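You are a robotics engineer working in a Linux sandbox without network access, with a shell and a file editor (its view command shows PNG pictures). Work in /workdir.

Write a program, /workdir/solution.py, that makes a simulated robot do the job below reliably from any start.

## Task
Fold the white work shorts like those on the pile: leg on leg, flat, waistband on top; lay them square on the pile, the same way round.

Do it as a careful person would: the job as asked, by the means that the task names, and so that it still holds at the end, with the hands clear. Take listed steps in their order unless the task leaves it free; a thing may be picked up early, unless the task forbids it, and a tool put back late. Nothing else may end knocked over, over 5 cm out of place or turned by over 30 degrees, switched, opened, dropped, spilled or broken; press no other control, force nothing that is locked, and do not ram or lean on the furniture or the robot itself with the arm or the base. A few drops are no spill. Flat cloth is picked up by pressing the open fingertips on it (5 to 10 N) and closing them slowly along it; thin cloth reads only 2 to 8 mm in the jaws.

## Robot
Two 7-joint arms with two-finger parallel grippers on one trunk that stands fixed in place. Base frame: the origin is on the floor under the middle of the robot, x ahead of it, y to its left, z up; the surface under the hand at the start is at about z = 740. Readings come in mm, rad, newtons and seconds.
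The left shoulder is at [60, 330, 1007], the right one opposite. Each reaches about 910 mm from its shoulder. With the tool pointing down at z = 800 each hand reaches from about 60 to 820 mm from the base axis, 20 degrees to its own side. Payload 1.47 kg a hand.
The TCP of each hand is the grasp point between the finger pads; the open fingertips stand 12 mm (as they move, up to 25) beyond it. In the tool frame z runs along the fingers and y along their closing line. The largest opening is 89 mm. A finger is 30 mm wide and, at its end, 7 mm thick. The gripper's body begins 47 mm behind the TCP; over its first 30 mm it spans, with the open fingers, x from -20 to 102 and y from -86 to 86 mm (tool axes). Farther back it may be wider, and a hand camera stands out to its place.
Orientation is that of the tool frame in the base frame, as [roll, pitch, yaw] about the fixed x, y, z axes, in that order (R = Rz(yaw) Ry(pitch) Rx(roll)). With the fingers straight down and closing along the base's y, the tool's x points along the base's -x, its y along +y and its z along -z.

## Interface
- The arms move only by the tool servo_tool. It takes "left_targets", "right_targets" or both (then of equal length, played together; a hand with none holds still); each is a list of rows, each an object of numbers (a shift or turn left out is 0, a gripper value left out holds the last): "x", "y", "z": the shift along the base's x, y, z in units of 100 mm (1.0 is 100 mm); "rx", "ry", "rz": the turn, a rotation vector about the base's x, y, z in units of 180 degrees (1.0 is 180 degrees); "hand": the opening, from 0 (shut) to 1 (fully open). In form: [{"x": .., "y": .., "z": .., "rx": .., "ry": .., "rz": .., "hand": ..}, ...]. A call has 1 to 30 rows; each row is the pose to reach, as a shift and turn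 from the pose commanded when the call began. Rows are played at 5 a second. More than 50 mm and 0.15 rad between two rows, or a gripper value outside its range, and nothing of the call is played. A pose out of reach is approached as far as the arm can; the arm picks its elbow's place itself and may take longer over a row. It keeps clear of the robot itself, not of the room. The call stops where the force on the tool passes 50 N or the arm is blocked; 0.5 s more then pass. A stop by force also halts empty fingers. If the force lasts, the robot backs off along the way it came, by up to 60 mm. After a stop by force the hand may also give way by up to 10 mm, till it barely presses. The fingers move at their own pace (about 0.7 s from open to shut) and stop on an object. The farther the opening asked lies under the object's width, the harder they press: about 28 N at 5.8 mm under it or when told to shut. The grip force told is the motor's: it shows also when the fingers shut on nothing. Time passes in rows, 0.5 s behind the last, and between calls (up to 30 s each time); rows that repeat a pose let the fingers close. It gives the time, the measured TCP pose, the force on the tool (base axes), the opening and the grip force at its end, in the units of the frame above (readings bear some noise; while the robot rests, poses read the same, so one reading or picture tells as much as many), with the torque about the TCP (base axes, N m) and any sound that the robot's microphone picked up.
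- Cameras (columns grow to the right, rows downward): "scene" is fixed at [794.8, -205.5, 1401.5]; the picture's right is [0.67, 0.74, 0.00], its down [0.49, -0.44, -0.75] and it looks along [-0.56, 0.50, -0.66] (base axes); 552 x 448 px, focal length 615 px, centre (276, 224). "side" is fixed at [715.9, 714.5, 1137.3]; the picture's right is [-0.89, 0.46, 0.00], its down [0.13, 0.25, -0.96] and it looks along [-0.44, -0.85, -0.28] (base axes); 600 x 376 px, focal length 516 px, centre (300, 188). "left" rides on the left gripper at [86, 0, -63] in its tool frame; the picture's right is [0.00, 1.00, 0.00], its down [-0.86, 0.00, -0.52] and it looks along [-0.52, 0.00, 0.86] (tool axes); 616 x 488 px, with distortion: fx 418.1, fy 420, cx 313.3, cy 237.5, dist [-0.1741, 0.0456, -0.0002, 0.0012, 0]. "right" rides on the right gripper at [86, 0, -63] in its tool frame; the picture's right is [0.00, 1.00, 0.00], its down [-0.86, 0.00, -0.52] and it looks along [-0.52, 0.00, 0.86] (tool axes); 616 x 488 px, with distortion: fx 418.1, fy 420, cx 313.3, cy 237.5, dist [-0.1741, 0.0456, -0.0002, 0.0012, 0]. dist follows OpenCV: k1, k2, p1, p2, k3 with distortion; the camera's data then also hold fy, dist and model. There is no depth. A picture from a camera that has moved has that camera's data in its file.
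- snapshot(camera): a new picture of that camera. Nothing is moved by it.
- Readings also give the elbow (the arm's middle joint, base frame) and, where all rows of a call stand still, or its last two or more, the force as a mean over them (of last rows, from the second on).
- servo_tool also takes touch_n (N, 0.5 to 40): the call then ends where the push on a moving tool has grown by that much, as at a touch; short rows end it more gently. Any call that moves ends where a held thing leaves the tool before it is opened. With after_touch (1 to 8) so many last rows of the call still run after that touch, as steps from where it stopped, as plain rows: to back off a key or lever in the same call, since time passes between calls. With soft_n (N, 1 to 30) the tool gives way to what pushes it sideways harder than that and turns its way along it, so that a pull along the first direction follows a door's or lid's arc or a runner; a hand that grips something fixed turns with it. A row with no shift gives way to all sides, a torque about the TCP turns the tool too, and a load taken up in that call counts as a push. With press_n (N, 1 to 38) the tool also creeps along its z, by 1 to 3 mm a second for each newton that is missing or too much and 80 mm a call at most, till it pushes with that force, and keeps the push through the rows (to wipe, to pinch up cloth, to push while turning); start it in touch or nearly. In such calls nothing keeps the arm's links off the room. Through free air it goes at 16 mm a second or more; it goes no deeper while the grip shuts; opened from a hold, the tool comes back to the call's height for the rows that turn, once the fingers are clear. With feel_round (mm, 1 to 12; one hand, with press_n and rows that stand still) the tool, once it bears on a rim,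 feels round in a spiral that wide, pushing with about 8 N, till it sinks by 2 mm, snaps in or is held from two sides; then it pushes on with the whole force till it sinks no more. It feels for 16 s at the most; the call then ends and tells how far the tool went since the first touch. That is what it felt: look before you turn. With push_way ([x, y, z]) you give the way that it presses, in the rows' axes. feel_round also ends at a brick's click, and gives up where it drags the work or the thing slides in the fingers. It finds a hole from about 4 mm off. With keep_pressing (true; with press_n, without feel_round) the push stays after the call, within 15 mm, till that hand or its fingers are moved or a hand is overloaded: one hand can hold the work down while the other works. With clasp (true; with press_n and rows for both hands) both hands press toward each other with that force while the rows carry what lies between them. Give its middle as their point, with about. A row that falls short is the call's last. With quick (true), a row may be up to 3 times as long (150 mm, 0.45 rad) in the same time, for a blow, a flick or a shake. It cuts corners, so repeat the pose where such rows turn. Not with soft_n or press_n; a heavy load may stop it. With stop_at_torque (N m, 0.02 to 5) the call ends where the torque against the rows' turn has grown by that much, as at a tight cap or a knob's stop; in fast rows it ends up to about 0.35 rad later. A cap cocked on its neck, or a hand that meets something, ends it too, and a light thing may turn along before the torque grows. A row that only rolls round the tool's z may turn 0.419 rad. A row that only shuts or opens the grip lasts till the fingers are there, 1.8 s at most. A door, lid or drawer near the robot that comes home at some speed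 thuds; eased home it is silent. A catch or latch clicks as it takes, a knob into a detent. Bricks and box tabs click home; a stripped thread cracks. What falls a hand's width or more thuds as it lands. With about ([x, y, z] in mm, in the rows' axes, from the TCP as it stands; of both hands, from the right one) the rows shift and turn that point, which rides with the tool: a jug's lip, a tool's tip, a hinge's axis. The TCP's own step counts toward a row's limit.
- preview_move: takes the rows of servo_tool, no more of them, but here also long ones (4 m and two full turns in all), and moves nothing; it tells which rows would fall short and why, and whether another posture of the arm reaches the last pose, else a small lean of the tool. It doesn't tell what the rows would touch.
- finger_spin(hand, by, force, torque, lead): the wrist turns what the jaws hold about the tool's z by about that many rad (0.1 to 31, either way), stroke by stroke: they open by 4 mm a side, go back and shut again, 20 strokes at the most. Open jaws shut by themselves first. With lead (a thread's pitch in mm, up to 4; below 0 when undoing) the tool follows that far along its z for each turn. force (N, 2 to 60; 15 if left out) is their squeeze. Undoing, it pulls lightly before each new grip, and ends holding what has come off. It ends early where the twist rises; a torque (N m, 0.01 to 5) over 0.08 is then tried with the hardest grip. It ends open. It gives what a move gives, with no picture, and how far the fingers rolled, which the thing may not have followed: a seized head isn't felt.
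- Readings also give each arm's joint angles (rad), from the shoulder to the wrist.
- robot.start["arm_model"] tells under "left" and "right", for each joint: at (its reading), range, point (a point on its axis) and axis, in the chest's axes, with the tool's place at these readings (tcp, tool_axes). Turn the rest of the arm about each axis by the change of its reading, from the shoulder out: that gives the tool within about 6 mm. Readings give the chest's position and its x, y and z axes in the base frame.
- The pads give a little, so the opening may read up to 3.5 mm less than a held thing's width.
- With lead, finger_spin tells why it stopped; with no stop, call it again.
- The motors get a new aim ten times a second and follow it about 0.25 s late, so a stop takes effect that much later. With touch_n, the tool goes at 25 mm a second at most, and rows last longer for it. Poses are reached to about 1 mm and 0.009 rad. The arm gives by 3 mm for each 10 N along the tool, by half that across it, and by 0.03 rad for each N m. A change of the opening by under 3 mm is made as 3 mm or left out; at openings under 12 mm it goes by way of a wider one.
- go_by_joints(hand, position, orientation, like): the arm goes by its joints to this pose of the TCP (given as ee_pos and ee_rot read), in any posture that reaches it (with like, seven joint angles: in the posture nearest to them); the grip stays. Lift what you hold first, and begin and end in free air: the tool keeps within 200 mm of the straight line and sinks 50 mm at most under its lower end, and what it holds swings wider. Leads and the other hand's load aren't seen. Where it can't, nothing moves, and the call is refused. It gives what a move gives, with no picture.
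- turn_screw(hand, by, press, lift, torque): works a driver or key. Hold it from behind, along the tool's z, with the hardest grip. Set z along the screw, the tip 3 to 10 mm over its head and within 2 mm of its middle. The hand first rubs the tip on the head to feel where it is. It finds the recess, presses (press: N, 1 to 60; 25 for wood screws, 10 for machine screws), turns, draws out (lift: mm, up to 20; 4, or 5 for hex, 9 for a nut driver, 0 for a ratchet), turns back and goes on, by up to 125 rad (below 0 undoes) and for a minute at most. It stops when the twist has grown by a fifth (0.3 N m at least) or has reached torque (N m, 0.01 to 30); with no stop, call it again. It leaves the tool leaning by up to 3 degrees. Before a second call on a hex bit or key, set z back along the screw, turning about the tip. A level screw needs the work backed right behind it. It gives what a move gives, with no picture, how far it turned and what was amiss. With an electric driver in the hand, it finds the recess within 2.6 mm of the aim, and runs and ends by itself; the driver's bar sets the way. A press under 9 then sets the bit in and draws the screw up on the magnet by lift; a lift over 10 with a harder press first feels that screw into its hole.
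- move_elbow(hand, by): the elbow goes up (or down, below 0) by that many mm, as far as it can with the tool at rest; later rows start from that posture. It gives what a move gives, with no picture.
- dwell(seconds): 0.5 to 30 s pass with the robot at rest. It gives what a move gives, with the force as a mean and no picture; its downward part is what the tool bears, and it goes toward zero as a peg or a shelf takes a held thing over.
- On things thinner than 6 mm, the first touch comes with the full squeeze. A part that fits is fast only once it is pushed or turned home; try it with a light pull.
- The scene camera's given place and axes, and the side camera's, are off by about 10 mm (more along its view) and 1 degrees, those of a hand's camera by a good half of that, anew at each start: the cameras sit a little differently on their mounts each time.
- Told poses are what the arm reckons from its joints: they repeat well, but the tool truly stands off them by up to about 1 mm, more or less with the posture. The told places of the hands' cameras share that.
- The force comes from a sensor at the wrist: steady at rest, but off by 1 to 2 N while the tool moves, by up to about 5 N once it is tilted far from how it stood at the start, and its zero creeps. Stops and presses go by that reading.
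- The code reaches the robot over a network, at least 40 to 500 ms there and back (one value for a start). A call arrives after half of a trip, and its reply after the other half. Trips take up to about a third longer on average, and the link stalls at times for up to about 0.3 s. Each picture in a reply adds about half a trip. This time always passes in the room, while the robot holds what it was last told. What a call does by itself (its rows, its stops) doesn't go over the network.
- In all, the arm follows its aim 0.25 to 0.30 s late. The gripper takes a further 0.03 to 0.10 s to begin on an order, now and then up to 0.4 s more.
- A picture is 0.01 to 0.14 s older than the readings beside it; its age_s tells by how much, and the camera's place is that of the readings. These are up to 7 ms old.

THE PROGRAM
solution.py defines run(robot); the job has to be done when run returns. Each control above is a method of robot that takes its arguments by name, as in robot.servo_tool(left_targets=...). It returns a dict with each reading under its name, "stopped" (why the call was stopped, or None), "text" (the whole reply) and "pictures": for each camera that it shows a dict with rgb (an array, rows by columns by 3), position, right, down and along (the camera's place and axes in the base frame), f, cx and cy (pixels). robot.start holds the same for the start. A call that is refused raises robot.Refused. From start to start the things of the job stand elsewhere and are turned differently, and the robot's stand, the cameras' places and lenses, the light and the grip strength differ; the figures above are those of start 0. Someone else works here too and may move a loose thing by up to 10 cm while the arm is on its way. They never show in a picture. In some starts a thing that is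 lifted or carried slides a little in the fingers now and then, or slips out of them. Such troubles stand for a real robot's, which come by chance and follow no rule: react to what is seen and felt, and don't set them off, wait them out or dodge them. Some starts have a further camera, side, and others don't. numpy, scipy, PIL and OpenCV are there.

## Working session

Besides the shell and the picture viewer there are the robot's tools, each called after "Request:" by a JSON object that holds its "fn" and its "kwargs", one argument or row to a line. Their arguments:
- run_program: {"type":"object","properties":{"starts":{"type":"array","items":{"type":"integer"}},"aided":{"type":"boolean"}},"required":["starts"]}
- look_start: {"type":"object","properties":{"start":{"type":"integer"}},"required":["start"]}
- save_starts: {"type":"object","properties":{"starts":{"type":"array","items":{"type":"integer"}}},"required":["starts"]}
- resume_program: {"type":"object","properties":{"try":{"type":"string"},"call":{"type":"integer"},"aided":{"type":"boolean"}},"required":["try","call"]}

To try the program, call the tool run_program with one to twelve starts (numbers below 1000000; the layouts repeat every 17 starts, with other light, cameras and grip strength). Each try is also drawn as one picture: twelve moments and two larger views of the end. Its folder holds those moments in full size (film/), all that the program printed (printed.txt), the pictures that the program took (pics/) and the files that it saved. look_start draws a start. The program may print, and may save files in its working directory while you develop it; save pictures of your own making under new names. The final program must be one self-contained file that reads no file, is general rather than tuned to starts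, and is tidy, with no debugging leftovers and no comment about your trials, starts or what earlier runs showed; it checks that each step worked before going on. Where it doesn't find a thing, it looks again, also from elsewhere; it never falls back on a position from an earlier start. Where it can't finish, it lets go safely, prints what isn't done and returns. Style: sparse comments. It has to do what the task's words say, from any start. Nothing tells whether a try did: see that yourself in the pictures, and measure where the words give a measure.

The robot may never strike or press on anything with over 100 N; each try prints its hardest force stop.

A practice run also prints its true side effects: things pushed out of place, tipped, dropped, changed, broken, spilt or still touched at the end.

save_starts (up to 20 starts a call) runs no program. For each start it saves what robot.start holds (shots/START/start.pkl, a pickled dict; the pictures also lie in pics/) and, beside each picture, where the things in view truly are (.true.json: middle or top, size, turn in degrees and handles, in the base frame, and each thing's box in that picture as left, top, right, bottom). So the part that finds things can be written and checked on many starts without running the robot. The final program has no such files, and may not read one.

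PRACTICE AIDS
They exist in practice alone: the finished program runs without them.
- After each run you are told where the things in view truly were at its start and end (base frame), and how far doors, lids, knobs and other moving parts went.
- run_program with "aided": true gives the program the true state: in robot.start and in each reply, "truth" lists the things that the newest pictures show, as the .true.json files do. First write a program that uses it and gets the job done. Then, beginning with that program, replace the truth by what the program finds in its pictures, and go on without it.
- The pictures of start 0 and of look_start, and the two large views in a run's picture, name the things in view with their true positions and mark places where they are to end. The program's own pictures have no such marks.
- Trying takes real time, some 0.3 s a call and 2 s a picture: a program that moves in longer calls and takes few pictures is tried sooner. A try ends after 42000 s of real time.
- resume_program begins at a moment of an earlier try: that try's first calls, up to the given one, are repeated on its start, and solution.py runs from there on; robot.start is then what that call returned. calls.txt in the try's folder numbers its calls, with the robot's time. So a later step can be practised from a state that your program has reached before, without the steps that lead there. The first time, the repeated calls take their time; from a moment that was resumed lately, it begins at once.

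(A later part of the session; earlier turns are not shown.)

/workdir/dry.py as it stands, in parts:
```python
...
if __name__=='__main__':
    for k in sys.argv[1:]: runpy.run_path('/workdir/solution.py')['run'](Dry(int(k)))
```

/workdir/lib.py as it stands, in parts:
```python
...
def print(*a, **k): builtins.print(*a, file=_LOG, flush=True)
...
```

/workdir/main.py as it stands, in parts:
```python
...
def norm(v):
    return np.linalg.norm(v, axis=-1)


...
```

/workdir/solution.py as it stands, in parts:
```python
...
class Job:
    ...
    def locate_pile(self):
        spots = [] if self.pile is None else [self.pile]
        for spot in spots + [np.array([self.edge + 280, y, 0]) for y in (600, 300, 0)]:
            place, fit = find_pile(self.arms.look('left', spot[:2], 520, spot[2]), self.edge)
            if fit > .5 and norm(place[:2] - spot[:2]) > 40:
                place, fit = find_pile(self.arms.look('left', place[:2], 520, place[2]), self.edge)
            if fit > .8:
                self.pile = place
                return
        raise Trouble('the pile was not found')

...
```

Request:
{"fn": "resume_program", "kwargs": {
  "try": "017_start182",
  "call": 104,
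  "aided": true
}}

```text
start 182: the program ran to its end; ended at 270 s after 21 calls; force stops 0; side effects: none; picture: runs/022_start182/film.png
truly, at the start (base frame, mm): white work shorts middle [488.0, 178.0, 773.0], its own corners (two of the hem, then the upper outer ends) [[443.0, 197.0, 741.0], [427.0, 81.0, 741.0], [532.0, 47.0, 745.0], [585.0, 188.0, 743.0]], the middle of its top edge [495.0, 99.0, 741.0], 19% lying open; folded white work shorts middle [482.0, 509.0, 764.0], turned -87.0 degrees; roller rest middle [395.0, -420.0, 758.0], turned -90.0 degrees; folded white work shorts middle [474.0, 508.0, 748.0], turned -90.0 degrees; roll spindle middle [490.0, -427.0, 772.0], turned -90.0 degrees
truly, at the end (base frame, mm): white work shorts middle [480.0, 523.0, 783.0], its own corners (two of the hem, then the upper outer ends) [[501.0, 382.0, 773.0], [558.0, 371.0, 779.0], [638.0, 490.0, 768.0], [620.0, 483.0, 792.0]], the middle of its top edge [613.0, 667.0, 794.0], 31% lying open; press roller middle [370.0, -420.0, 772.0], turned -90.0 degrees; guide rod middle [430.0, -420.0, 772.0], turned -90.0 degrees; ribbed paste roller middle [300.0, -420.0, 772.0], turned -90.0 degrees; roller rest middle [395.0, -420.0, 758.0], turned -90.0 degrees; roll spindle middle [490.0, -427.0, 772.0], turned -90.0 degrees; paster frame middle [425.0, -670.0, 791.0], turned -90.0 degrees
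start 227.3 3.9 12.0
carried 244.1 3.6 7.3
carried 247.9 3.6 6.4
carried 251.6 3.6 5.6
182 None [23.  2. -1.  3.]
end t 268.0 w 88.5 88.8 F [-0.2, 1.1, 0.0] [0.2, -0.2, 0.3] lean [0.5, -0.0] gap 957 tipR [380.0, -450.0, 1131.0] [[501.0, 382.0, 773.0], [558.0, 371.0, 779.0], [638.0, 490.0, 768.0], [620.0, 483.0, 792.0]]
```

```bash
cd /workdir && cut -c1-260 runs/022_start182/log.txt; ls runs/022_start182 runs/022_start182/pics
```

```text
1 lay_on_pile servo t 228.5 real 1667 | l [484, 36, 782] [1.54, -0.0, 0.0] F1.3 w3.6 e[182, 209, 1250] q[0.9, 0.4, -0.3, 2.0, 0.2, 0.7, 2.0] | r [478, -200, 782] [1.55, 0.0, 0.0] F1.3 w12.0 e[173, -300, 1281] q[0.2, 0.2, 0.1, 2.4, -0.0, 0.5, -1.2]
2 lay_on_pile servo t 229.9 real 1688 | r [479, -200, 783] [1.54, 0.0, 0.0] F0.1 w26.9 e[173, -300, 1281] q[0.2, 0.2, 0.1, 2.4, -0.0, 0.5, -1.2]
3 lay_on_pile servo t 231.9 real 1720 | r [480, -200, 771] [1.55, 0.0, 0.0] F1.9 w26.9 e[183, -298, 1276] q[0.2, 0.3, 0.1, 2.4, -0.0, 0.5, -1.2]
4 lay_on_pile servo t 233.8 real 1754 | r [480, -199, 770] [1.55, 0.01, 0.0] F6.4 w11.5 e[182, -298, 1277] q[0.2, 0.3, 0.1, 2.4, -0.0, 0.5, -1.2]
5 lay_on_pile servo t 235.0 real 1776 | r [480, -199, 783] [1.56, -0.0, 0.01] F0.4 w11.2 e[174, -300, 1281] q[0.2, 0.2, 0.1, 2.4, -0.0, 0.6, -1.2]
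6 lay_on_pile servo t 236.5 real 1804 | r [480, -199, 783] [1.56, -0.0, 0.01] F0.4 w26.3 e[174, -300, 1280] q[0.2, 0.2, 0.1, 2.4, -0.0, 0.6, -1.2]
7 lay_on_pile servo t 238.5 real 1851 | r [480, -199, 771] [1.56, -0.0, 0.01] F1.9 w26.3 e[183, -298, 1276] q[0.2, 0.3, 0.1, 2.4, -0.0, 0.5, -1.2]
8 lay_on_pile servo t 240.2 real 1904 | r [480, -198, 770] [1.55, 0.01, 0.0] F6.7 w7.3 e[182, -298, 1277] q[0.2, 0.3, 0.1, 2.4, -0.0, 0.5, -1.2]
9 lay_on_pile servo t 241.4 real 1942 | r [480, -200, 783] [1.55, 0.0, 0.0] F1.2 w7.3 e[173, -301, 1281] q[0.2, 0.2, 0.1, 2.4, -0.0, 0.5, -1.2]
10 lay_on_pile servo t 244.1 real 2021 | l [526, 33, 1106] [1.54, -0.0, 0.0] F2.4 w3.6 e[166, 243, 1271] q[0.8, 0.3, -0.3, 1.3, 0.1, 1.6, 2.1] | r [521, -203, 1106] [1.56, -0.0, 0.0] F2.5 w7.3 e[113, -316, 1299] q[0.2, 0.0, 0.1, 1.6, 0.0, 1.5, -1.3]
11 lay_on_pile servo t 247.9 real 2113 | l [634, 613, 1085] [1.59, 0.03, 0.01] F3.9 w3.6 e[282, 415, 1187] q[-0.2, 0.8, -0.6, 0.7, 0.4, 1.8, 1.0] | r [628, 363, 1071] [1.62, 0.76, 0.92] F4.1 w6.4 e[246, -109, 1080] q[0.9, 1.1, 0.1, 0.6, -0.1, 0.2, -0.7]
12 lay_on_pile servo t 251.6 real 2203 | l [377, 634, 814] [1.61, 0.0, 0.0] F2.7 w3.6 e[158, 365, 1286] q[0.0, 0.2, -0.8, 2.3, 0.2, 0.7, 0.7] | r [384, 391, 815] [1.61, 0.14, 0.31] F2.8 w5.6 e[184, -68, 1076] q[1.1, 1.2, 0.1, 0.8, -0.1, 0.9, -0.4]
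13 lay_on_pile servo t 253.6 real 2251 | l [376, 635, 814] [1.61, -0.01, -0.0] F1.1 w35.6 e[160, 365, 1285] q[0.0, 0.2, -0.8, 2.3, 0.2, 0.7, 0.7] | r [384, 391, 814] [1.61, 0.15, 0.31] F0.5 w35.6 e[183, -68, 1077] q[1.1, 1.2, 0.1, 0.8, -0.1, 0.8, -0.4]
14 lay_on_pile servo t 256.1 real 2279 | l [363, 633, 923] [1.61, -0.0, -0.0] F0.3 w35.6 e[62, 369, 1302] q[0.1, -0.1, -0.8, 2.3, -0.1, 1.0, 0.9] | r [370, 390, 922] [1.61, 0.14, 0.3] F0.6 w35.6 e[175, -74, 1107] q[1.1, 1.1, 0.1, 0.7, -0.1, 1.1, -0.4]
15 lay_on_pile go_by t 258.5 real 2284 | r [421, 49, 1022] [0.8, 0.0, -0.0] F0.8 w35.6 e[125, -259, 1288] q[0.8, 0.2, -0.0, 1.7, 0.0, 1.3, 0.0]
16 lay_on_pile servo t 260.8 real 2290 | r [420, 50, 1022] [0.8, 0.0, 0.0] F0.4 w88.8 e[125, -259, 1289] q[0.9, 0.2, -0.0, 1.7, 0.0, 1.3, 0.0]
= lay_on_pile None
17 overhang go_by t 263.5 real 2295 | r [370, -450, 1150] [-0.0, 0.5, -0.0] F0.4 w88.8 e[-94, -233, 1242] q[-0.6, -0.8, 0.0, 2.4, 0.3, 1.2, -0.6]
18 overhang go_by t 266.2 real 2301 | l [421, 503, 1211] [0.04, 0.36, 0.02] F1.1 w35.6 e[-10, 292, 1294] q[-0.5, -0.4, -0.0, 1.9, 0.2, 1.4, -0.5]
19 overhang servo t 268.0 real 2305 | l [421, 504, 1211] [0.05, 0.36, 0.02] F1.1 w88.5 e[-9, 293, 1294] q[-0.5, -0.4, -0.0, 1.9, 0.2, 1.4, -0.5] | r [370, -450, 1150] [0.0, 0.5, -0.0] F0.4 w88.8 e[-94, -233, 1243] q[-0.6, -0.8, 0.0, 2.4, 0.3, 1.2, -0.6]
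snap overhang ('left',) {'own_corners': [[501.0, 382.0, 773.0], [558.0, 371.0, 779.0], [638.0, 490.0, 768.0], [620.0, 483.0, 792.0]], 'neck': [613.0, 667.0, 794.0], 'lies_open': 0.31, 'top_z': 811.0, 'corners': [[360.0, 640.0, 775.0], [379.0, 367.0, 788.0], [5
= overhang [23.03, 2.17, -1.11, 2.55]
runs/022_start182:
calls.txt
film
film.png
log.txt
pics
printed.txt
solution.py

runs/022_start182/pics:
157_left.json
157_left.png
158_scene.json
158_scene.png
```

View /workdir/runs/022_start182/film.png

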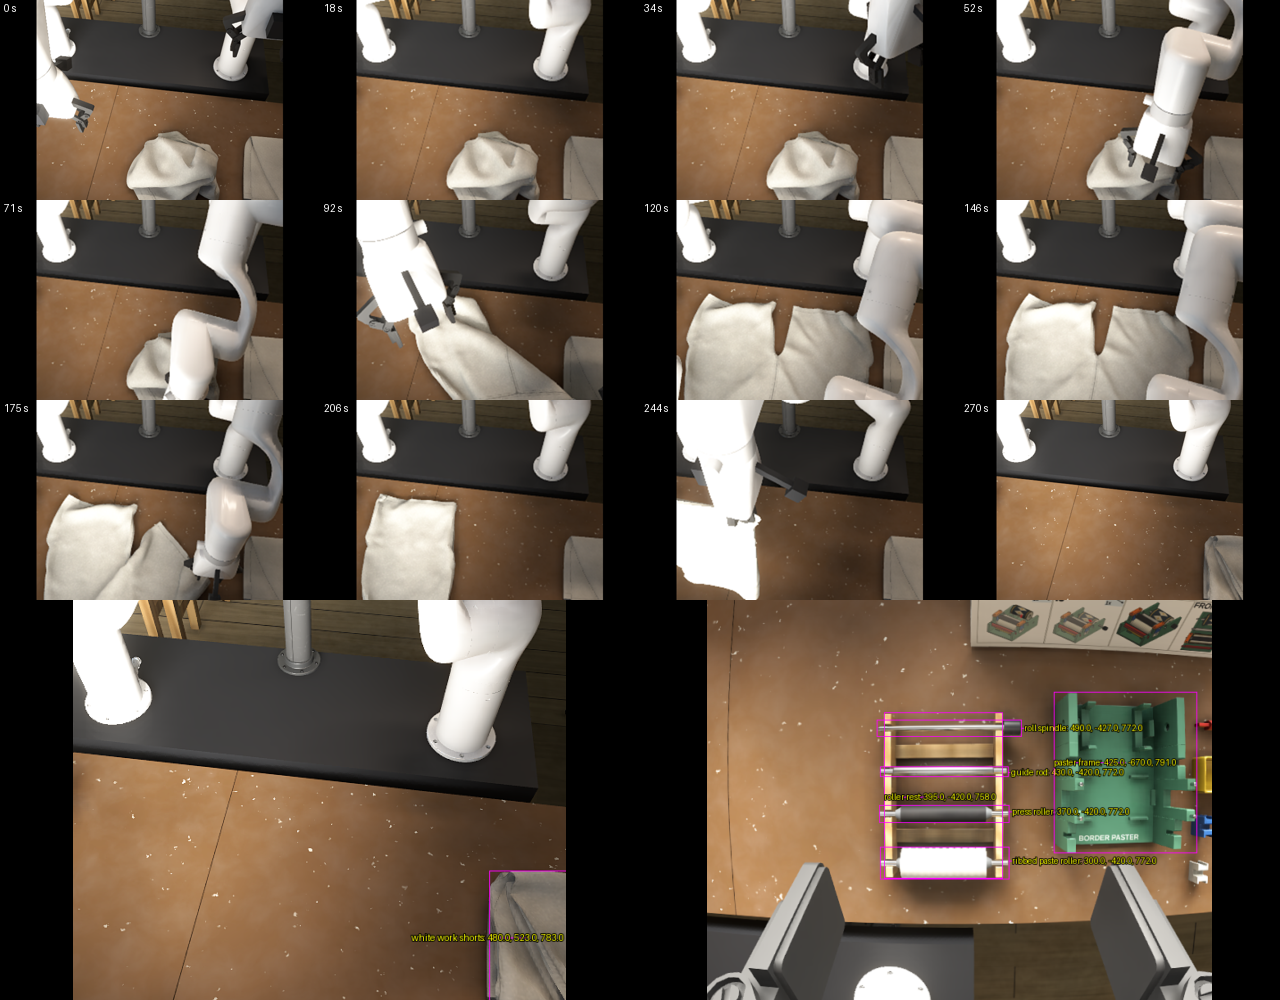

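View /workdir/runs/022_start182/pics/157_left.png

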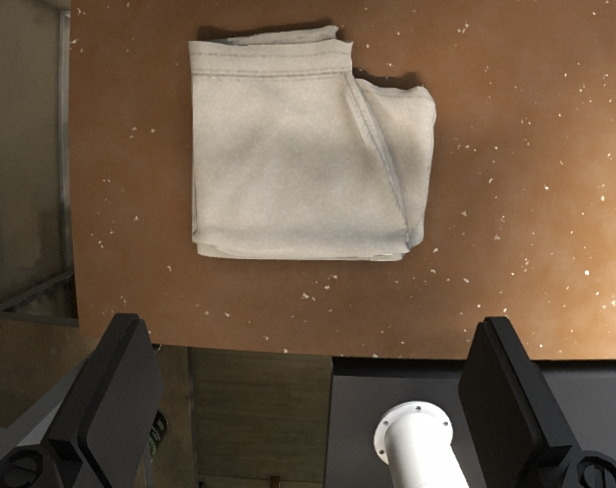

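```bash
cd /workdir && grep -h "^snap" runs/022_start182/log.txt | cut -c1-700; cat /tmp/s7.py; cat /tmp/s11.py; cat ev3.py
```

```text
snap overhang ('left',) {'own_corners': [[501.0, 382.0, 773.0], [558.0, 371.0, 779.0], [638.0, 490.0, 768.0], [620.0, 483.0, 792.0]], 'neck': [613.0, 667.0, 794.0], 'lies_open': 0.31, 'top_z': 811.0, 'corners': [[360.0, 640.0, 775.0], [379.0, 367.0, 788.0], [569.0, 375.0, 788.0], [615.0, 669.0, 784.0]], 'pile': []}
import sys,glob,re; sys.path.insert(0,'/workdir')
pat=sys.argv[1]; sys.argv=sys.argv[:1]
from ld import *
from ev2 import cams, TRUE
import pickle
from multiprocessing import Pool
def one(r):
    rows=[]
    k=int(r.split('start')[-1]); name=r[5:8]+'_'+str(k)
    try: P,M,edge=cams(r)
    except Exception as e: return rows
    F=sorted(P['left'][3:]+P['right'][3:],key=lambda f:int(f.split('/')[-1].split('_')[0]))
    V=[View(tools.load(f),M['left' if 'left' in f else 'right']) for f in F]
    z=[v.data['position'][2] for v in V]; t=TRUE[k%17]
    for i in range(2,len(V)-1):
        if abs(z[i]-1260)<8 and abs(z[i-1]-1300)<8 and abs(z[i-2]-1300)<8 and V[i].data['position'][1]>250 and V[i-1].data['position'][1]<60:
            n=i+1
            while n<len(V) and abs(z[n]-1260)<8: n+=1
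            if n>=len(V) or abs(z[n]-1300)>8 or V[n].data['position'][1]<200: continue
            j=Job.__new__(Job); j.edge=edge; j.pile=np.array([t[0]-3,t[1],np.radians(t[2])])
            j.overview=lambda m,i=i:V[i-2:i]
            mid=(V[i-2].data['position'][:2]+V[i-1].data['position'][:2])/2+(10,0)
            try: inner,outer,jut=j.measure_half(mid)
            except Trouble as e: continue
            o=j.outline(V[i-2:i],mid); ac=unit(inner-outer); fr=np.array([-left_of(ac),ac]); loc=(o-inner)@fr.T
            half=patch(V[i-2:i],inner,fr,np.arange(280,-270,-1.5),np.arange(50,-350,-1.5))
            # spread shorts just before the first flip
            f2=j.outline(V[i-6:i-4],mid+(0,140)) if i>=6 else None
            j.pile,fit=find_pile(V[n-1],edge); A=axes(j.pile[2]); c=j.pile[:2]+np.array([3,1.])@A
            fin=patch([V[n]],c,A,np.arange(170,-170,-.5),np.arange(190,-190,-.5),784)
            bare=patch([V[n-1]],c,A,np.arange(170,-170,-.5),np.arange(190,-190,-.5),768)
            rows.append(dict(name=name,lay=k%17,loc=loc,jut=jut,gap=norm(inner-outer),half=half,fin=fin,bare=bare,flat=f2,inner=inner,fr=fr))
    return rows
with Pool(4) as p: rows=sum(p.map(one,sorted(glob.glob(f'runs/{pat}_start*'))),[])
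pickle.dump(rows,open('/tmp/s7.pkl','wb'))
for x in sorted(rows,key=lambda x:np.ptp(x['loc'][:,1])):
    l=x['loc']; print(x['name'],x['lay'],'half width %.0f'%np.ptp(l[:,1]),'left %.0f right %.0f at %.0f'%(l[:,1].max(),l[:,1].min(),l[np.argmin(l[:,1]),0]),'gap %.0f'%x['gap'])
import pickle,numpy as np,sys
sys.path.insert(0,'/workdir')
from ld import *
R=pickle.load(open('/tmp/s7.pkl','rb'))
ims=[]
for x in R:
    if x['name'][:3]!='017': continue
    h=x['half'].copy()
    cv2.line(h,(int(50/1.5),int(280/1.5)),(int((50+x['gap'])/1.5),int(280/1.5)),(0,255,0),1)
    f=cv2.resize(x['fin'],None,fx=367/680,fy=367/680,interpolation=cv2.INTER_AREA)[:367]
    ims.append(label(np.hstack([h[:367],f[:367]]).copy(),f"{x['name']} ({x['lay']}) gap {x['gap']:.0f} jut {x['jut']:.0f}"))
tools.save('pics/s1.png',tools.grid(ims,3,ims[0].shape[1],ims[0].shape[0]))
import sys, glob, numpy as np, cv2, tools
from main import *
from ld import patch, label
sys.argv=sys.argv[:2]
from ev2 import cams, TRUE
ims=[]
for r in sorted(glob.glob(f'runs/{sys.argv[1]}_start*')):
    k=int(r.split('start')[-1]); P,M,edge=cams(r)
    if 'Not done' in open(r+'/printed.txt').read(): continue
    V=[View(tools.load(f),M['left']) for f in P['left'][-5:]]
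    # overhang look: the last one taken from 560 mm up
    i=max(n for n,v in enumerate(V) if abs(v.data['position'][2]-1300)<12)
    place,fit=find_pile(V[i-1],edge); A=axes(place[2]); t=TRUE[k%17]
    off=(np.array(t[:2])-place[:2])@A.T
    c=place[:2]+np.array([1.5,1.])@A
    j=Job.__new__(Job); j.edge=edge
    loc=(j.outline([V[i]],c,z=790,with_pile=True)-c)@A.T
    over=np.r_[loc.max(0)-(139,158.5),(-139,-158.5)-loc.min(0)].round().astype(int).tolist()
    print(k,k%17,'look',i-5,'fit %.2f'%fit,'true start - found',off.round(1),'%.1f deg'%(t[2]-np.degrees(place[2])),'over',over,'size',np.ptp(loc,axis=0).round())
    if i<4:
      for v,z in ((V[i-1],772),(V[i],790)):
        S=210; im=patch([v],c,A,np.arange(S-20,-S+20,-1.),np.arange(S,-S,-1.),z)
        px=lambda b,a:(int(S-b),int(S-20-a))
        for m,col in ((0,(0,255,0)),(15,(255,255,0)),(-25,(0,200,255))): cv2.rectangle(im,px(158.5+m,139+m),px(-158.5-m,-139-m),col,1)
        ims.append(label(im,f'{k}({k%17}) {over if z>780 else "bare pile"}'))
tools.save('pics/s1.png',tools.grid(ims,4,ims[0].shape[1],ims[0].shape[0]))
```

```bash
cd /workdir && timeout 550 python3 /tmp/s7.py '017' && python3 /tmp/s11.py
```

```text
017_181 11 half width 314 left 8 right -306 at -183 gap 266
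017_184 14 half width 316 left 3 right -313 at -212 gap 279
017_182 12 half width 317 left 5 right -312 at -169 gap 277
017_173 3 half width 317 left 5 right -312 at -174 gap 278
017_172 2 half width 318 left 3 right -315 at -201 gap 275
017_183 13 half width 320 left 2 right -318 at -190 gap 280
017_175 5 half width 325 left 8 right -317 at -194 gap 275
017_180 10 half width 326 left 9 right -317 at -189 gap 273
017_185 15 half width 329 left 14 right -315 at -201 gap 274
017_177 7 half width 331 left 9 right -321 at -188 gap 272
017_186 16 half width 333 left 11 right -321 at -199 gap 273
017_179 9 half width 342 left 20 right -322 at -176 gap 275
```

View /workdir/pics/s1.png

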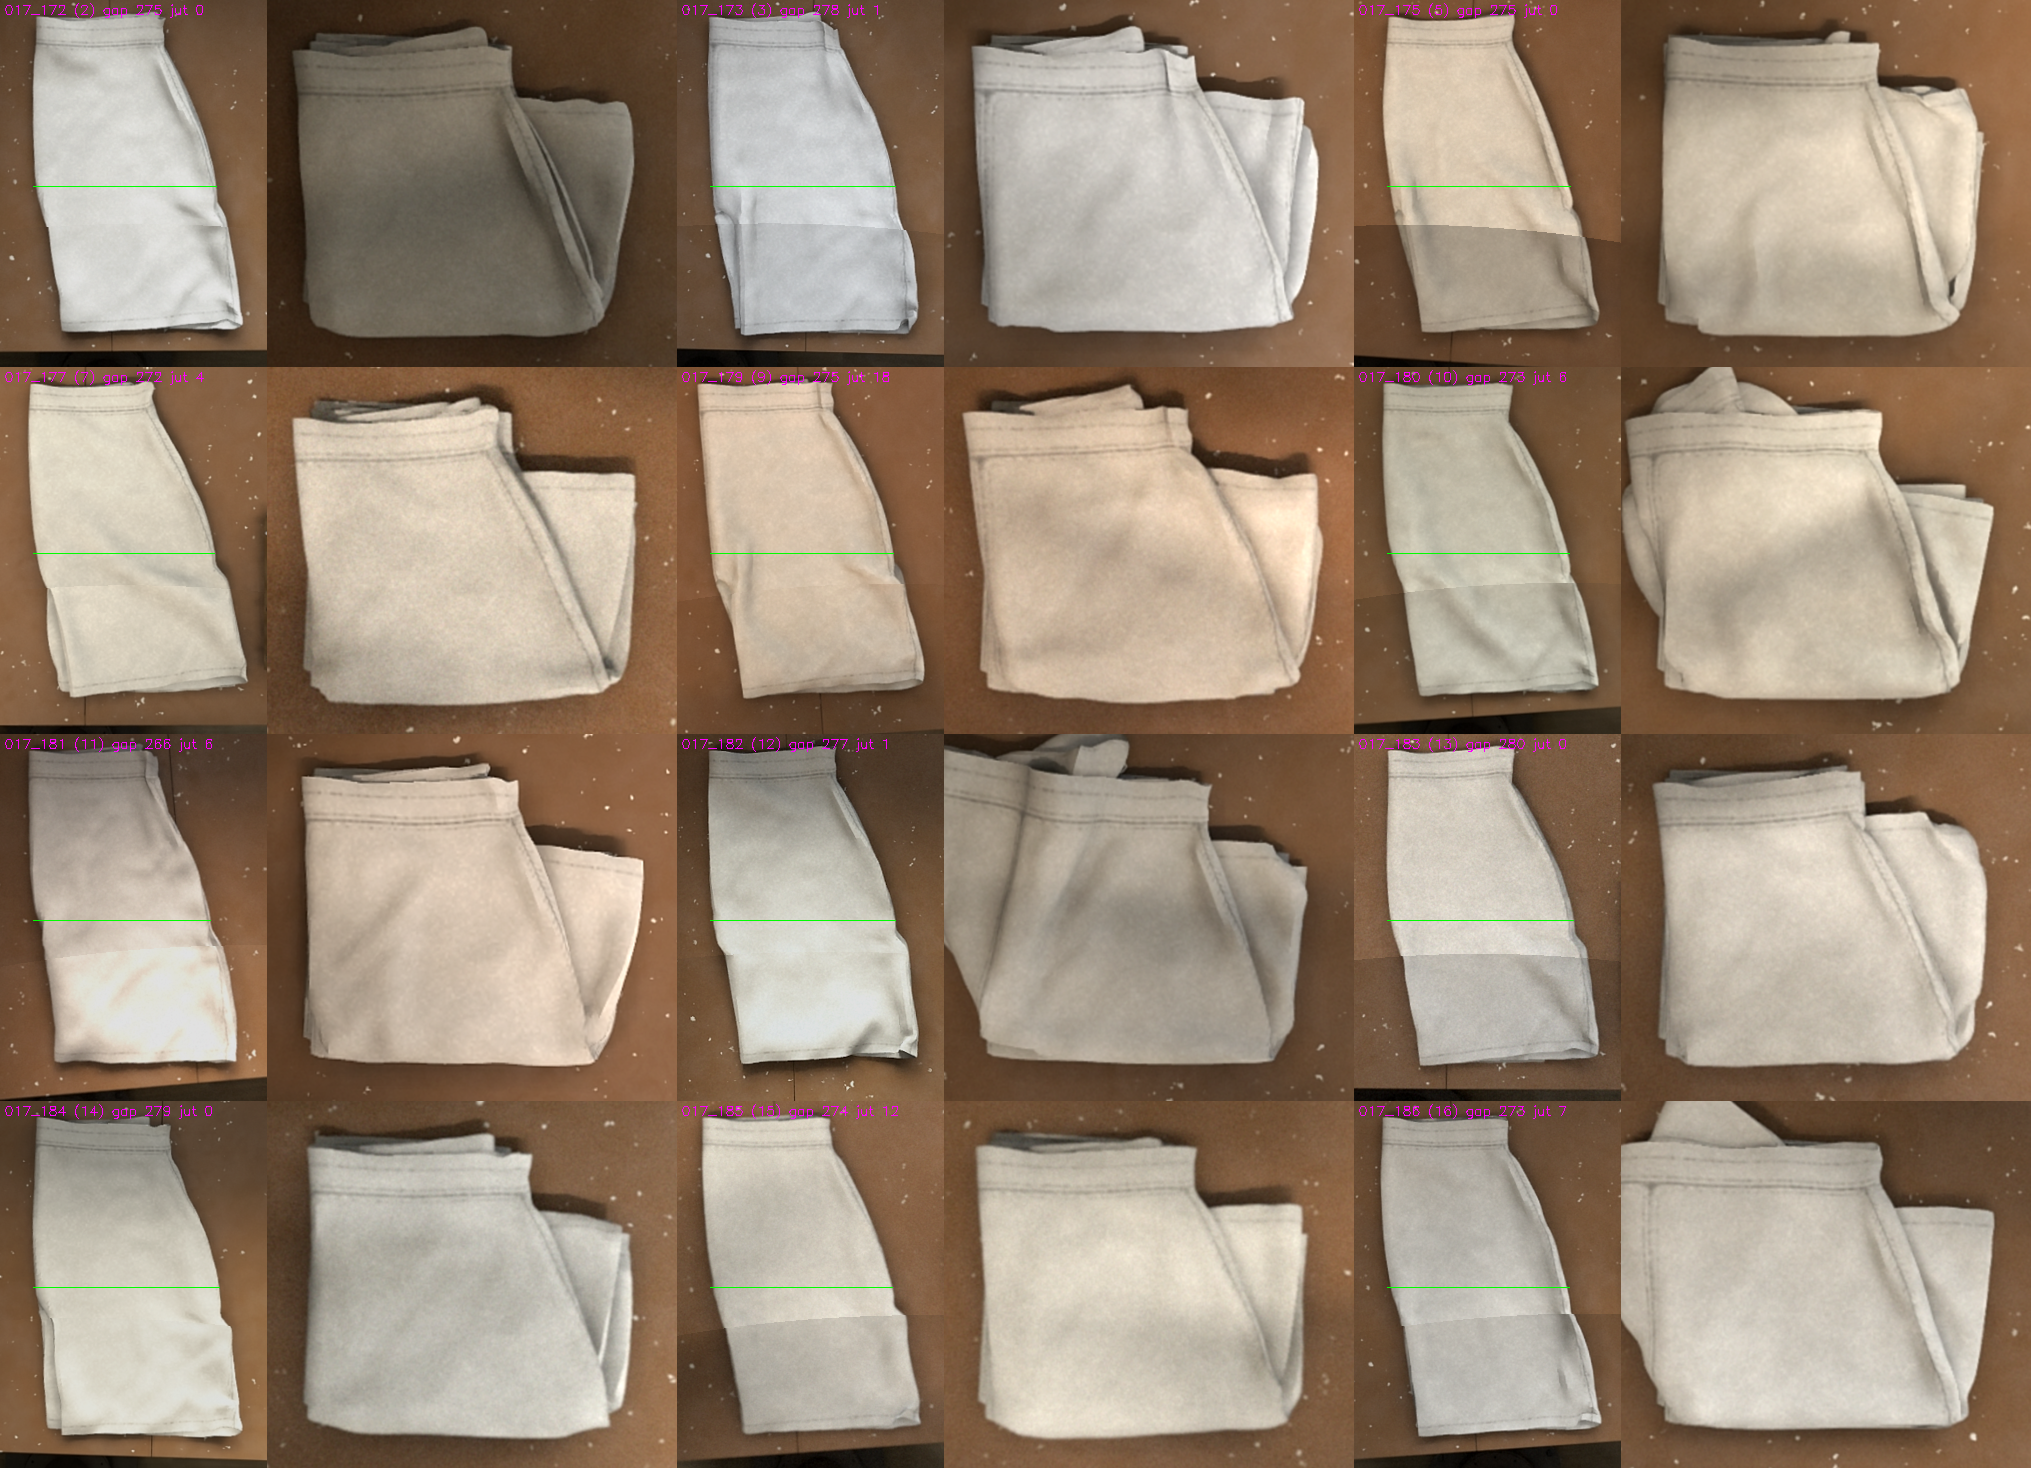

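```bash
cd /workdir && python3 - <<'E'
import glob,ast,numpy as np,re
for d in sorted(glob.glob('runs/01[0-4]_start*')):
    try: L=open(d+'/log.txt').read().split('\n')
    except: continue
    def last(tag):
        for l in L[::-1]:
            if l.startswith('snap '+tag) and 'own_corners' in l:
                t=ast.literal_eval(l[l.index('{'):]); 
                if t.get('own_corners'): return np.array(t['own_corners'])
    h,f=last('measure_half'),last('overhang')
    if h is None or f is None: continue
    pl=[l for l in L if l.startswith('= find_pile')][-1]; a=float(re.findall(r'-?[\d.]+',pl)[2])
    def od(c,a):
        w=c[2:][np.argsort(c[2:,2])]; dd=(w[1]-w[0])[:2]
        return np.round([dd@[np.cos(a),np.sin(a)],dd@[-np.sin(a),np.cos(a)]]).astype(int).tolist()
    src=open(d+'/solution.py').read(); m=re.search(r"waist\['right'\] \+ ([^,]*),",src)
    print(d[5:],'upper-lower half',od(h,0),'final',od(f,a),m and m.group(1),[l for l in L if l.startswith('= overhang')][-1][11:])
E
```

```text
010_start17 upper-lower half [-10, -35] final [-10, -16] 18 * left + 5 * far [9.61, 2.94, 9.29, 2.88]
010_start18 upper-lower half [0, -30] final [-4, -33] 18 * left + 5 * far [-0.96, 8.55, 40.46, 11.27]
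010_start19 upper-lower half [-3, 5] final [-10, -11] 18 * left + 5 * far [16.41, 11.07, 10.23, 6.84]
010_start20 upper-lower half [-12, -24] final [-11, -34] 18 * left + 5 * far [15.96, 21.79, 7.29, -3.23]
010_start21 upper-lower half [-10, -2] final [-16, 5] 18 * left + 5 * far [18.48, 0.3, 4.17, 11.64]
010_start25 upper-lower half [-7, -28] final [-18, -30] 18 * left + 5 * far [-1.74, 15.57, 38.68, 11.56]
010_start26 upper-lower half [-9, -21] final [-26, -28] 18 * left + 5 * far [14.87, 17.65, 12.53, 5.48]
010_start27 upper-lower half [-12, -11] final [-18, -2] 18 * left + 5 * far [13.45, 2.41, 5.34, 0.55]
010_start32 upper-lower half [-9, -8] final [-15, -26] 18 * left + 5 * far [0.69, 20.99, 37.62, 3.61]
010_start33 upper-lower half [-6, -27] final [4, 32] 18 * left + 5 * far [-13.73, 15.49, 40.75, 15.72]
011_start23 upper-lower half [-11, 12] final [-20, 9] 32 * left + 9 * far [10.23, 0.72, 3.76, -2.89]
011_start24 upper-lower half [-14, -28] final [-18, -39] 32 * left + 9 * far [4.64, 1.16, 0.14, -4.09]
011_start29 upper-lower half [21, -9] final [20, 5] 32 * left + 9 * far [8.11, 4.95, 4.2, -3.68]
011_start31 upper-lower half [-10, 2] final [-21, -12] 32 * left + 9 * far [6.87, 0.84, 5.57, -2.39]
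011_start37 upper-lower half [-7, 4] final [-17, 5] 32 * left + 9 * far [10.59, 7.69, 1.54, 2.45]
011_start39 upper-lower half [-7, 4] final [-7, 7] 32 * left + 9 * far [-0.35, 1.64, 4.02, 11.47]
011_start50 upper-lower half [-7, 0] final [-14, -3] 32 * left + 9 * far [7.81, 5.7, 4.58, 1.67]
012_start35 upper-lower half [-19, -15] final [-16, -25] 32 * left + 9 * far [3.97, 3.04, 3.88, 6.57]
012_start41 upper-lower half [-12, -8] final [-18, -15] 32 * left + 9 * far [4.54, 0.68, 1.73, 2.51]
012_start42 upper-lower half [0, 0] final [-8, -18] 32 * left + 9 * far [6.4, 9.25, 4.61, -2.83]
012_start49 upper-lower half [-8, -3] final [-13, 0] 32 * left + 9 * far [5.05, 1.45, 0.21, 4.77]
012_start54 upper-lower half [-15, -21] final [-20, -26] 32 * left + 9 * far [0.57, 0.24, 1.64, -3.13]
012_start62 upper-lower half [-6, -29] final [-7, -42] 32 * left + 9 * far [1.55, 0.76, 6.9, -3.49]
012_start71 upper-lower half [-16, -17] final [-25, -37] 32 * left + 9 * far [5.2, 1.98, 4.3, -3.44]
012_start79 upper-lower half [-17, -30] final [-21, -39] 32 * left + 9 * far [1.02, 0.79, 3.02, -3.91]
014_start10 upper-lower half [-5, -12] final [-10, -18] 32 * left + 9 * far [3.67, 9.79, 3.16, -1.24]
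014_start13 upper-lower half [6, 22] final [2, 21] 32 * left + 9 * far [3.79, 4.33, 5.01, 5.1]
014_start29 upper-lower half [-9, -10] final [-23, -11] 32 * left + 9 * far [20.13, 9.92, 2.6, -0.48]
014_start3 upper-lower half [-5, -9] final [-14, -7] 32 * left + 9 * far [11.97, 7.62, 2.82, -1.82]
014_start31 upper-lower half [-10, -29] final [12, 40] 32 * left + 9 * far [6.05, 1.39, 5.41, -2.11]
014_start36 upper-lower half [5, -3] final [4, -5] 32 * left + 9 * far [4.88, 4.62, 10.73, -3.29]
014_start38 upper-lower half [4, 6] final [3, 12] 32 * left + 9 * far [6.82, 0.89, 6.69, -1.18]
014_start49 upper-lower half [-7, -22] final [-7, -16] 32 * left + 9 * far [5.72, 2.05, 6.35, -3.13]
014_start5 upper-lower half [1, -25] final [1, -27] 32 * left + 9 * far [2.03, 11.42, 6.24, -2.83]
014_start7 upper-lower half [-12, -24] final [-14, -30] 32 * left + 9 * far [3.93, 1.96, 3.78, 8.73]
014_start8 upper-lower half [-10, 6] final [-10, 12] 32 * left + 9 * far [5.62, 0.01, 1.93, 5.03]
```

```bash
cd /workdir && python3 - <<'E'
import glob,ast,numpy as np,re
for d in sorted(glob.glob('runs/01[0-4]_start*')):
    try: L=open(d+'/log.txt').read().split('\n')
    except: continue
    def last(tag):
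        for l in L[::-1]:
            if l.startswith('snap '+tag) and 'own_corners' in l:
                t=ast.literal_eval(l[l.index('{'):]); 
                if t.get('own_corners'): return np.array(t['own_corners'])
    fl,g,h=last('measure_flat'),last('fold_leg_on_leg'),last('measure_half')
    if h is None or g is None or fl is None: continue
    low=2+np.argmin(fl[2:,1]); up=5-low; hl=np.argmin(fl[:2,1]); hu=1-hl
    fr=fl[up,:2]-fl[low,:2]; fr/=np.linalg.norm(fr); A=np.array([[fr[1],-fr[0]],fr])
    f=lambda v:np.round(A@v[:2]).astype(int).tolist()
    print(d[5:],'flip1: upper',f(g[up]-fl[low]),'lower',f(g[low]-fl[low]),'| flip2: upper',f(h[up]-fl[low]),'lower',f(h[low]-fl[low]),'| hem up-low',f(h[hu]-h[hl]))
E
```

```text
010_start17 flip1: upper [20, -14] lower [15, 8] | flip2: upper [2, -29] lower [13, 6] | hem up-low [-10, -19]
010_start18 flip1: upper [29, 19] lower [15, 14] | flip2: upper [15, -15] lower [15, 15] | hem up-low [11, -9]
010_start19 flip1: upper [35, 20] lower [15, 2] | flip2: upper [10, 5] lower [13, 0] | hem up-low [13, 5]
010_start20 flip1: upper [25, 12] lower [17, 10] | flip2: upper [4, -14] lower [16, 10] | hem up-low [0, -5]
010_start21 flip1: upper [27, 20] lower [19, 6] | flip2: upper [9, 4] lower [19, 6] | hem up-low [1, 7]
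010_start25 flip1: upper [26, 6] lower [10, 8] | flip2: upper [-1, -20] lower [6, 8] | hem up-low [1, 11]
010_start26 flip1: upper [16, 21] lower [18, 14] | flip2: upper [8, -8] lower [17, 13] | hem up-low [6, -8]
010_start27 flip1: upper [18, 2] lower [14, -3] | flip2: upper [0, -16] lower [12, -5] | hem up-low [-5, 8]
010_start32 flip1: upper [28, 12] lower [9, 0] | flip2: upper [-2, -9] lower [7, -1] | hem up-low [6, -2]
010_start33 flip1: upper [43, 8] lower [20, 7] | flip2: upper [9, -22] lower [14, 5] | hem up-low [-4, -17]
011_start23 flip1: upper [23, 40] lower [10, 8] | flip2: upper [-2, 20] lower [9, 8] | hem up-low [5, 13]
011_start24 flip1: upper [23, 18] lower [14, 16] | flip2: upper [-1, -13] lower [13, 15] | hem up-low [-12, -10]
011_start29 flip1: upper [35, 17] lower [8, 10] | flip2: upper [29, 1] lower [8, 10] | hem up-low [17, -19]
011_start30 flip1: upper [30, 33] lower [8, 2] | flip2: upper [-8, 0] lower [7, 2] | hem up-low [3, 4]
011_start31 flip1: upper [29, -53] lower [8, -77] | flip2: upper [-3, -72] lower [6, -76] | hem up-low [-1, -23]
011_start34 flip1: upper [28, 22] lower [10, 6] | flip2: upper [-2, -3] lower [7, 5] | hem up-low [2, -11]
011_start37 flip1: upper [19, 24] lower [4, 8] | flip2: upper [-5, 12] lower [3, 8] | hem up-low [-3, -9]
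011_start39 flip1: upper [29, 30] lower [13, 9] | flip2: upper [5, 12] lower [12, 8] | hem up-low [14, -26]
011_start43 flip1: upper [26, 20] lower [14, 7] | flip2: upper [-4, 0] lower [6, 4] | hem up-low [-3, 12]
011_start50 flip1: upper [33, 32] lower [10, 9] | flip2: upper [-2, 6] lower [5, 6] | hem up-low [-3, -3]
012_start35 flip1: upper [20, 24] lower [18, 16] | flip2: upper [-4, 3] lower [15, 18] | hem up-low [4, 8]
012_start41 flip1: upper [30, 31] lower [13, 16] | flip2: upper [-2, 6] lower [10, 14] | hem up-low [2, 8]
012_start42 flip1: upper [32, 22] lower [10, 4] | flip2: upper [7, 3] lower [7, 3] | hem up-low [15, -14]
012_start47 flip1: upper [35, 27] lower [15, 8] | flip2: upper [8, -7] lower [12, 7] | hem up-low [8, -3]
012_start49 flip1: upper [28, 27] lower [7, 6] | flip2: upper [-6, 1] lower [2, 4] | hem up-low [5, 0]
012_start54 flip1: upper [14, 10] lower [11, 10] | flip2: upper [-8, -11] lower [9, 10] | hem up-low [0, 19]
012_start62 flip1: upper [29, 9] lower [11, 7] | flip2: upper [2, -22] lower [9, 7] | hem up-low [1, -6]
012_start71 flip1: upper [20, 18] lower [17, 16] | flip2: upper [2, -2] lower [17, 16] | hem up-low [-19, -3]
012_start79 flip1: upper [18, 14] lower [16, 17] | flip2: upper [-1, -13] lower [15, 17] | hem up-low [-7, -7]
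013_start12 flip1: upper [34, 3] lower [8, 8] | flip2: upper [7, -19] lower [8, 8] | hem up-low [7, -22]
013_start9 flip1: upper [32, 35] lower [13, -2] | flip2: upper [6, 16] lower [13, -2] | hem up-low [6, 18]
014_start10 flip1: upper [29, 33] lower [13, 4] | flip2: upper [0, -13] lower [5, -1] | hem up-low [15, -11]
014_start13 flip1: upper [20, 33] lower [-1, 1] | flip2: upper [5, 23] lower [-1, 1] | hem up-low [14, -49]
014_start29 flip1: upper [30, 29] lower [11, 2] | flip2: upper [-2, -9] lower [7, 1] | hem up-low [15, -10]
014_start3 flip1: upper [23, 26] lower [8, 12] | flip2: upper [1, 2] lower [6, 11] | hem up-low [3, -12]
014_start31 flip1: upper [26, 23] lower [13, 12] | flip2: upper [0, -17] lower [10, 12] | hem up-low [9, 16]
014_start36 flip1: upper [29, 13] lower [8, 4] | flip2: upper [12, 0] lower [7, 3] | hem up-low [4, -19]
014_start38 flip1: upper [28, 36] lower [9, 13] | flip2: upper [12, 18] lower [8, 12] | hem up-low [20, -7]
014_start49 flip1: upper [40, 23] lower [10, 1] | flip2: upper [-1, -22] lower [6, 0] | hem up-low [2, -10]
014_start5 flip1: upper [26, 20] lower [3, 15] | flip2: upper [4, -11] lower [3, 14] | hem up-low [-4, 6]
014_start7 flip1: upper [25, 22] lower [9, 13] | flip2: upper [-5, -13] lower [7, 11] | hem up-low [2, -33]
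014_start8 flip1: upper [20, 29] lower [9, 6] | flip2: upper [-2, 12] lower [8, 6] | hem up-low [-2, -15]
```

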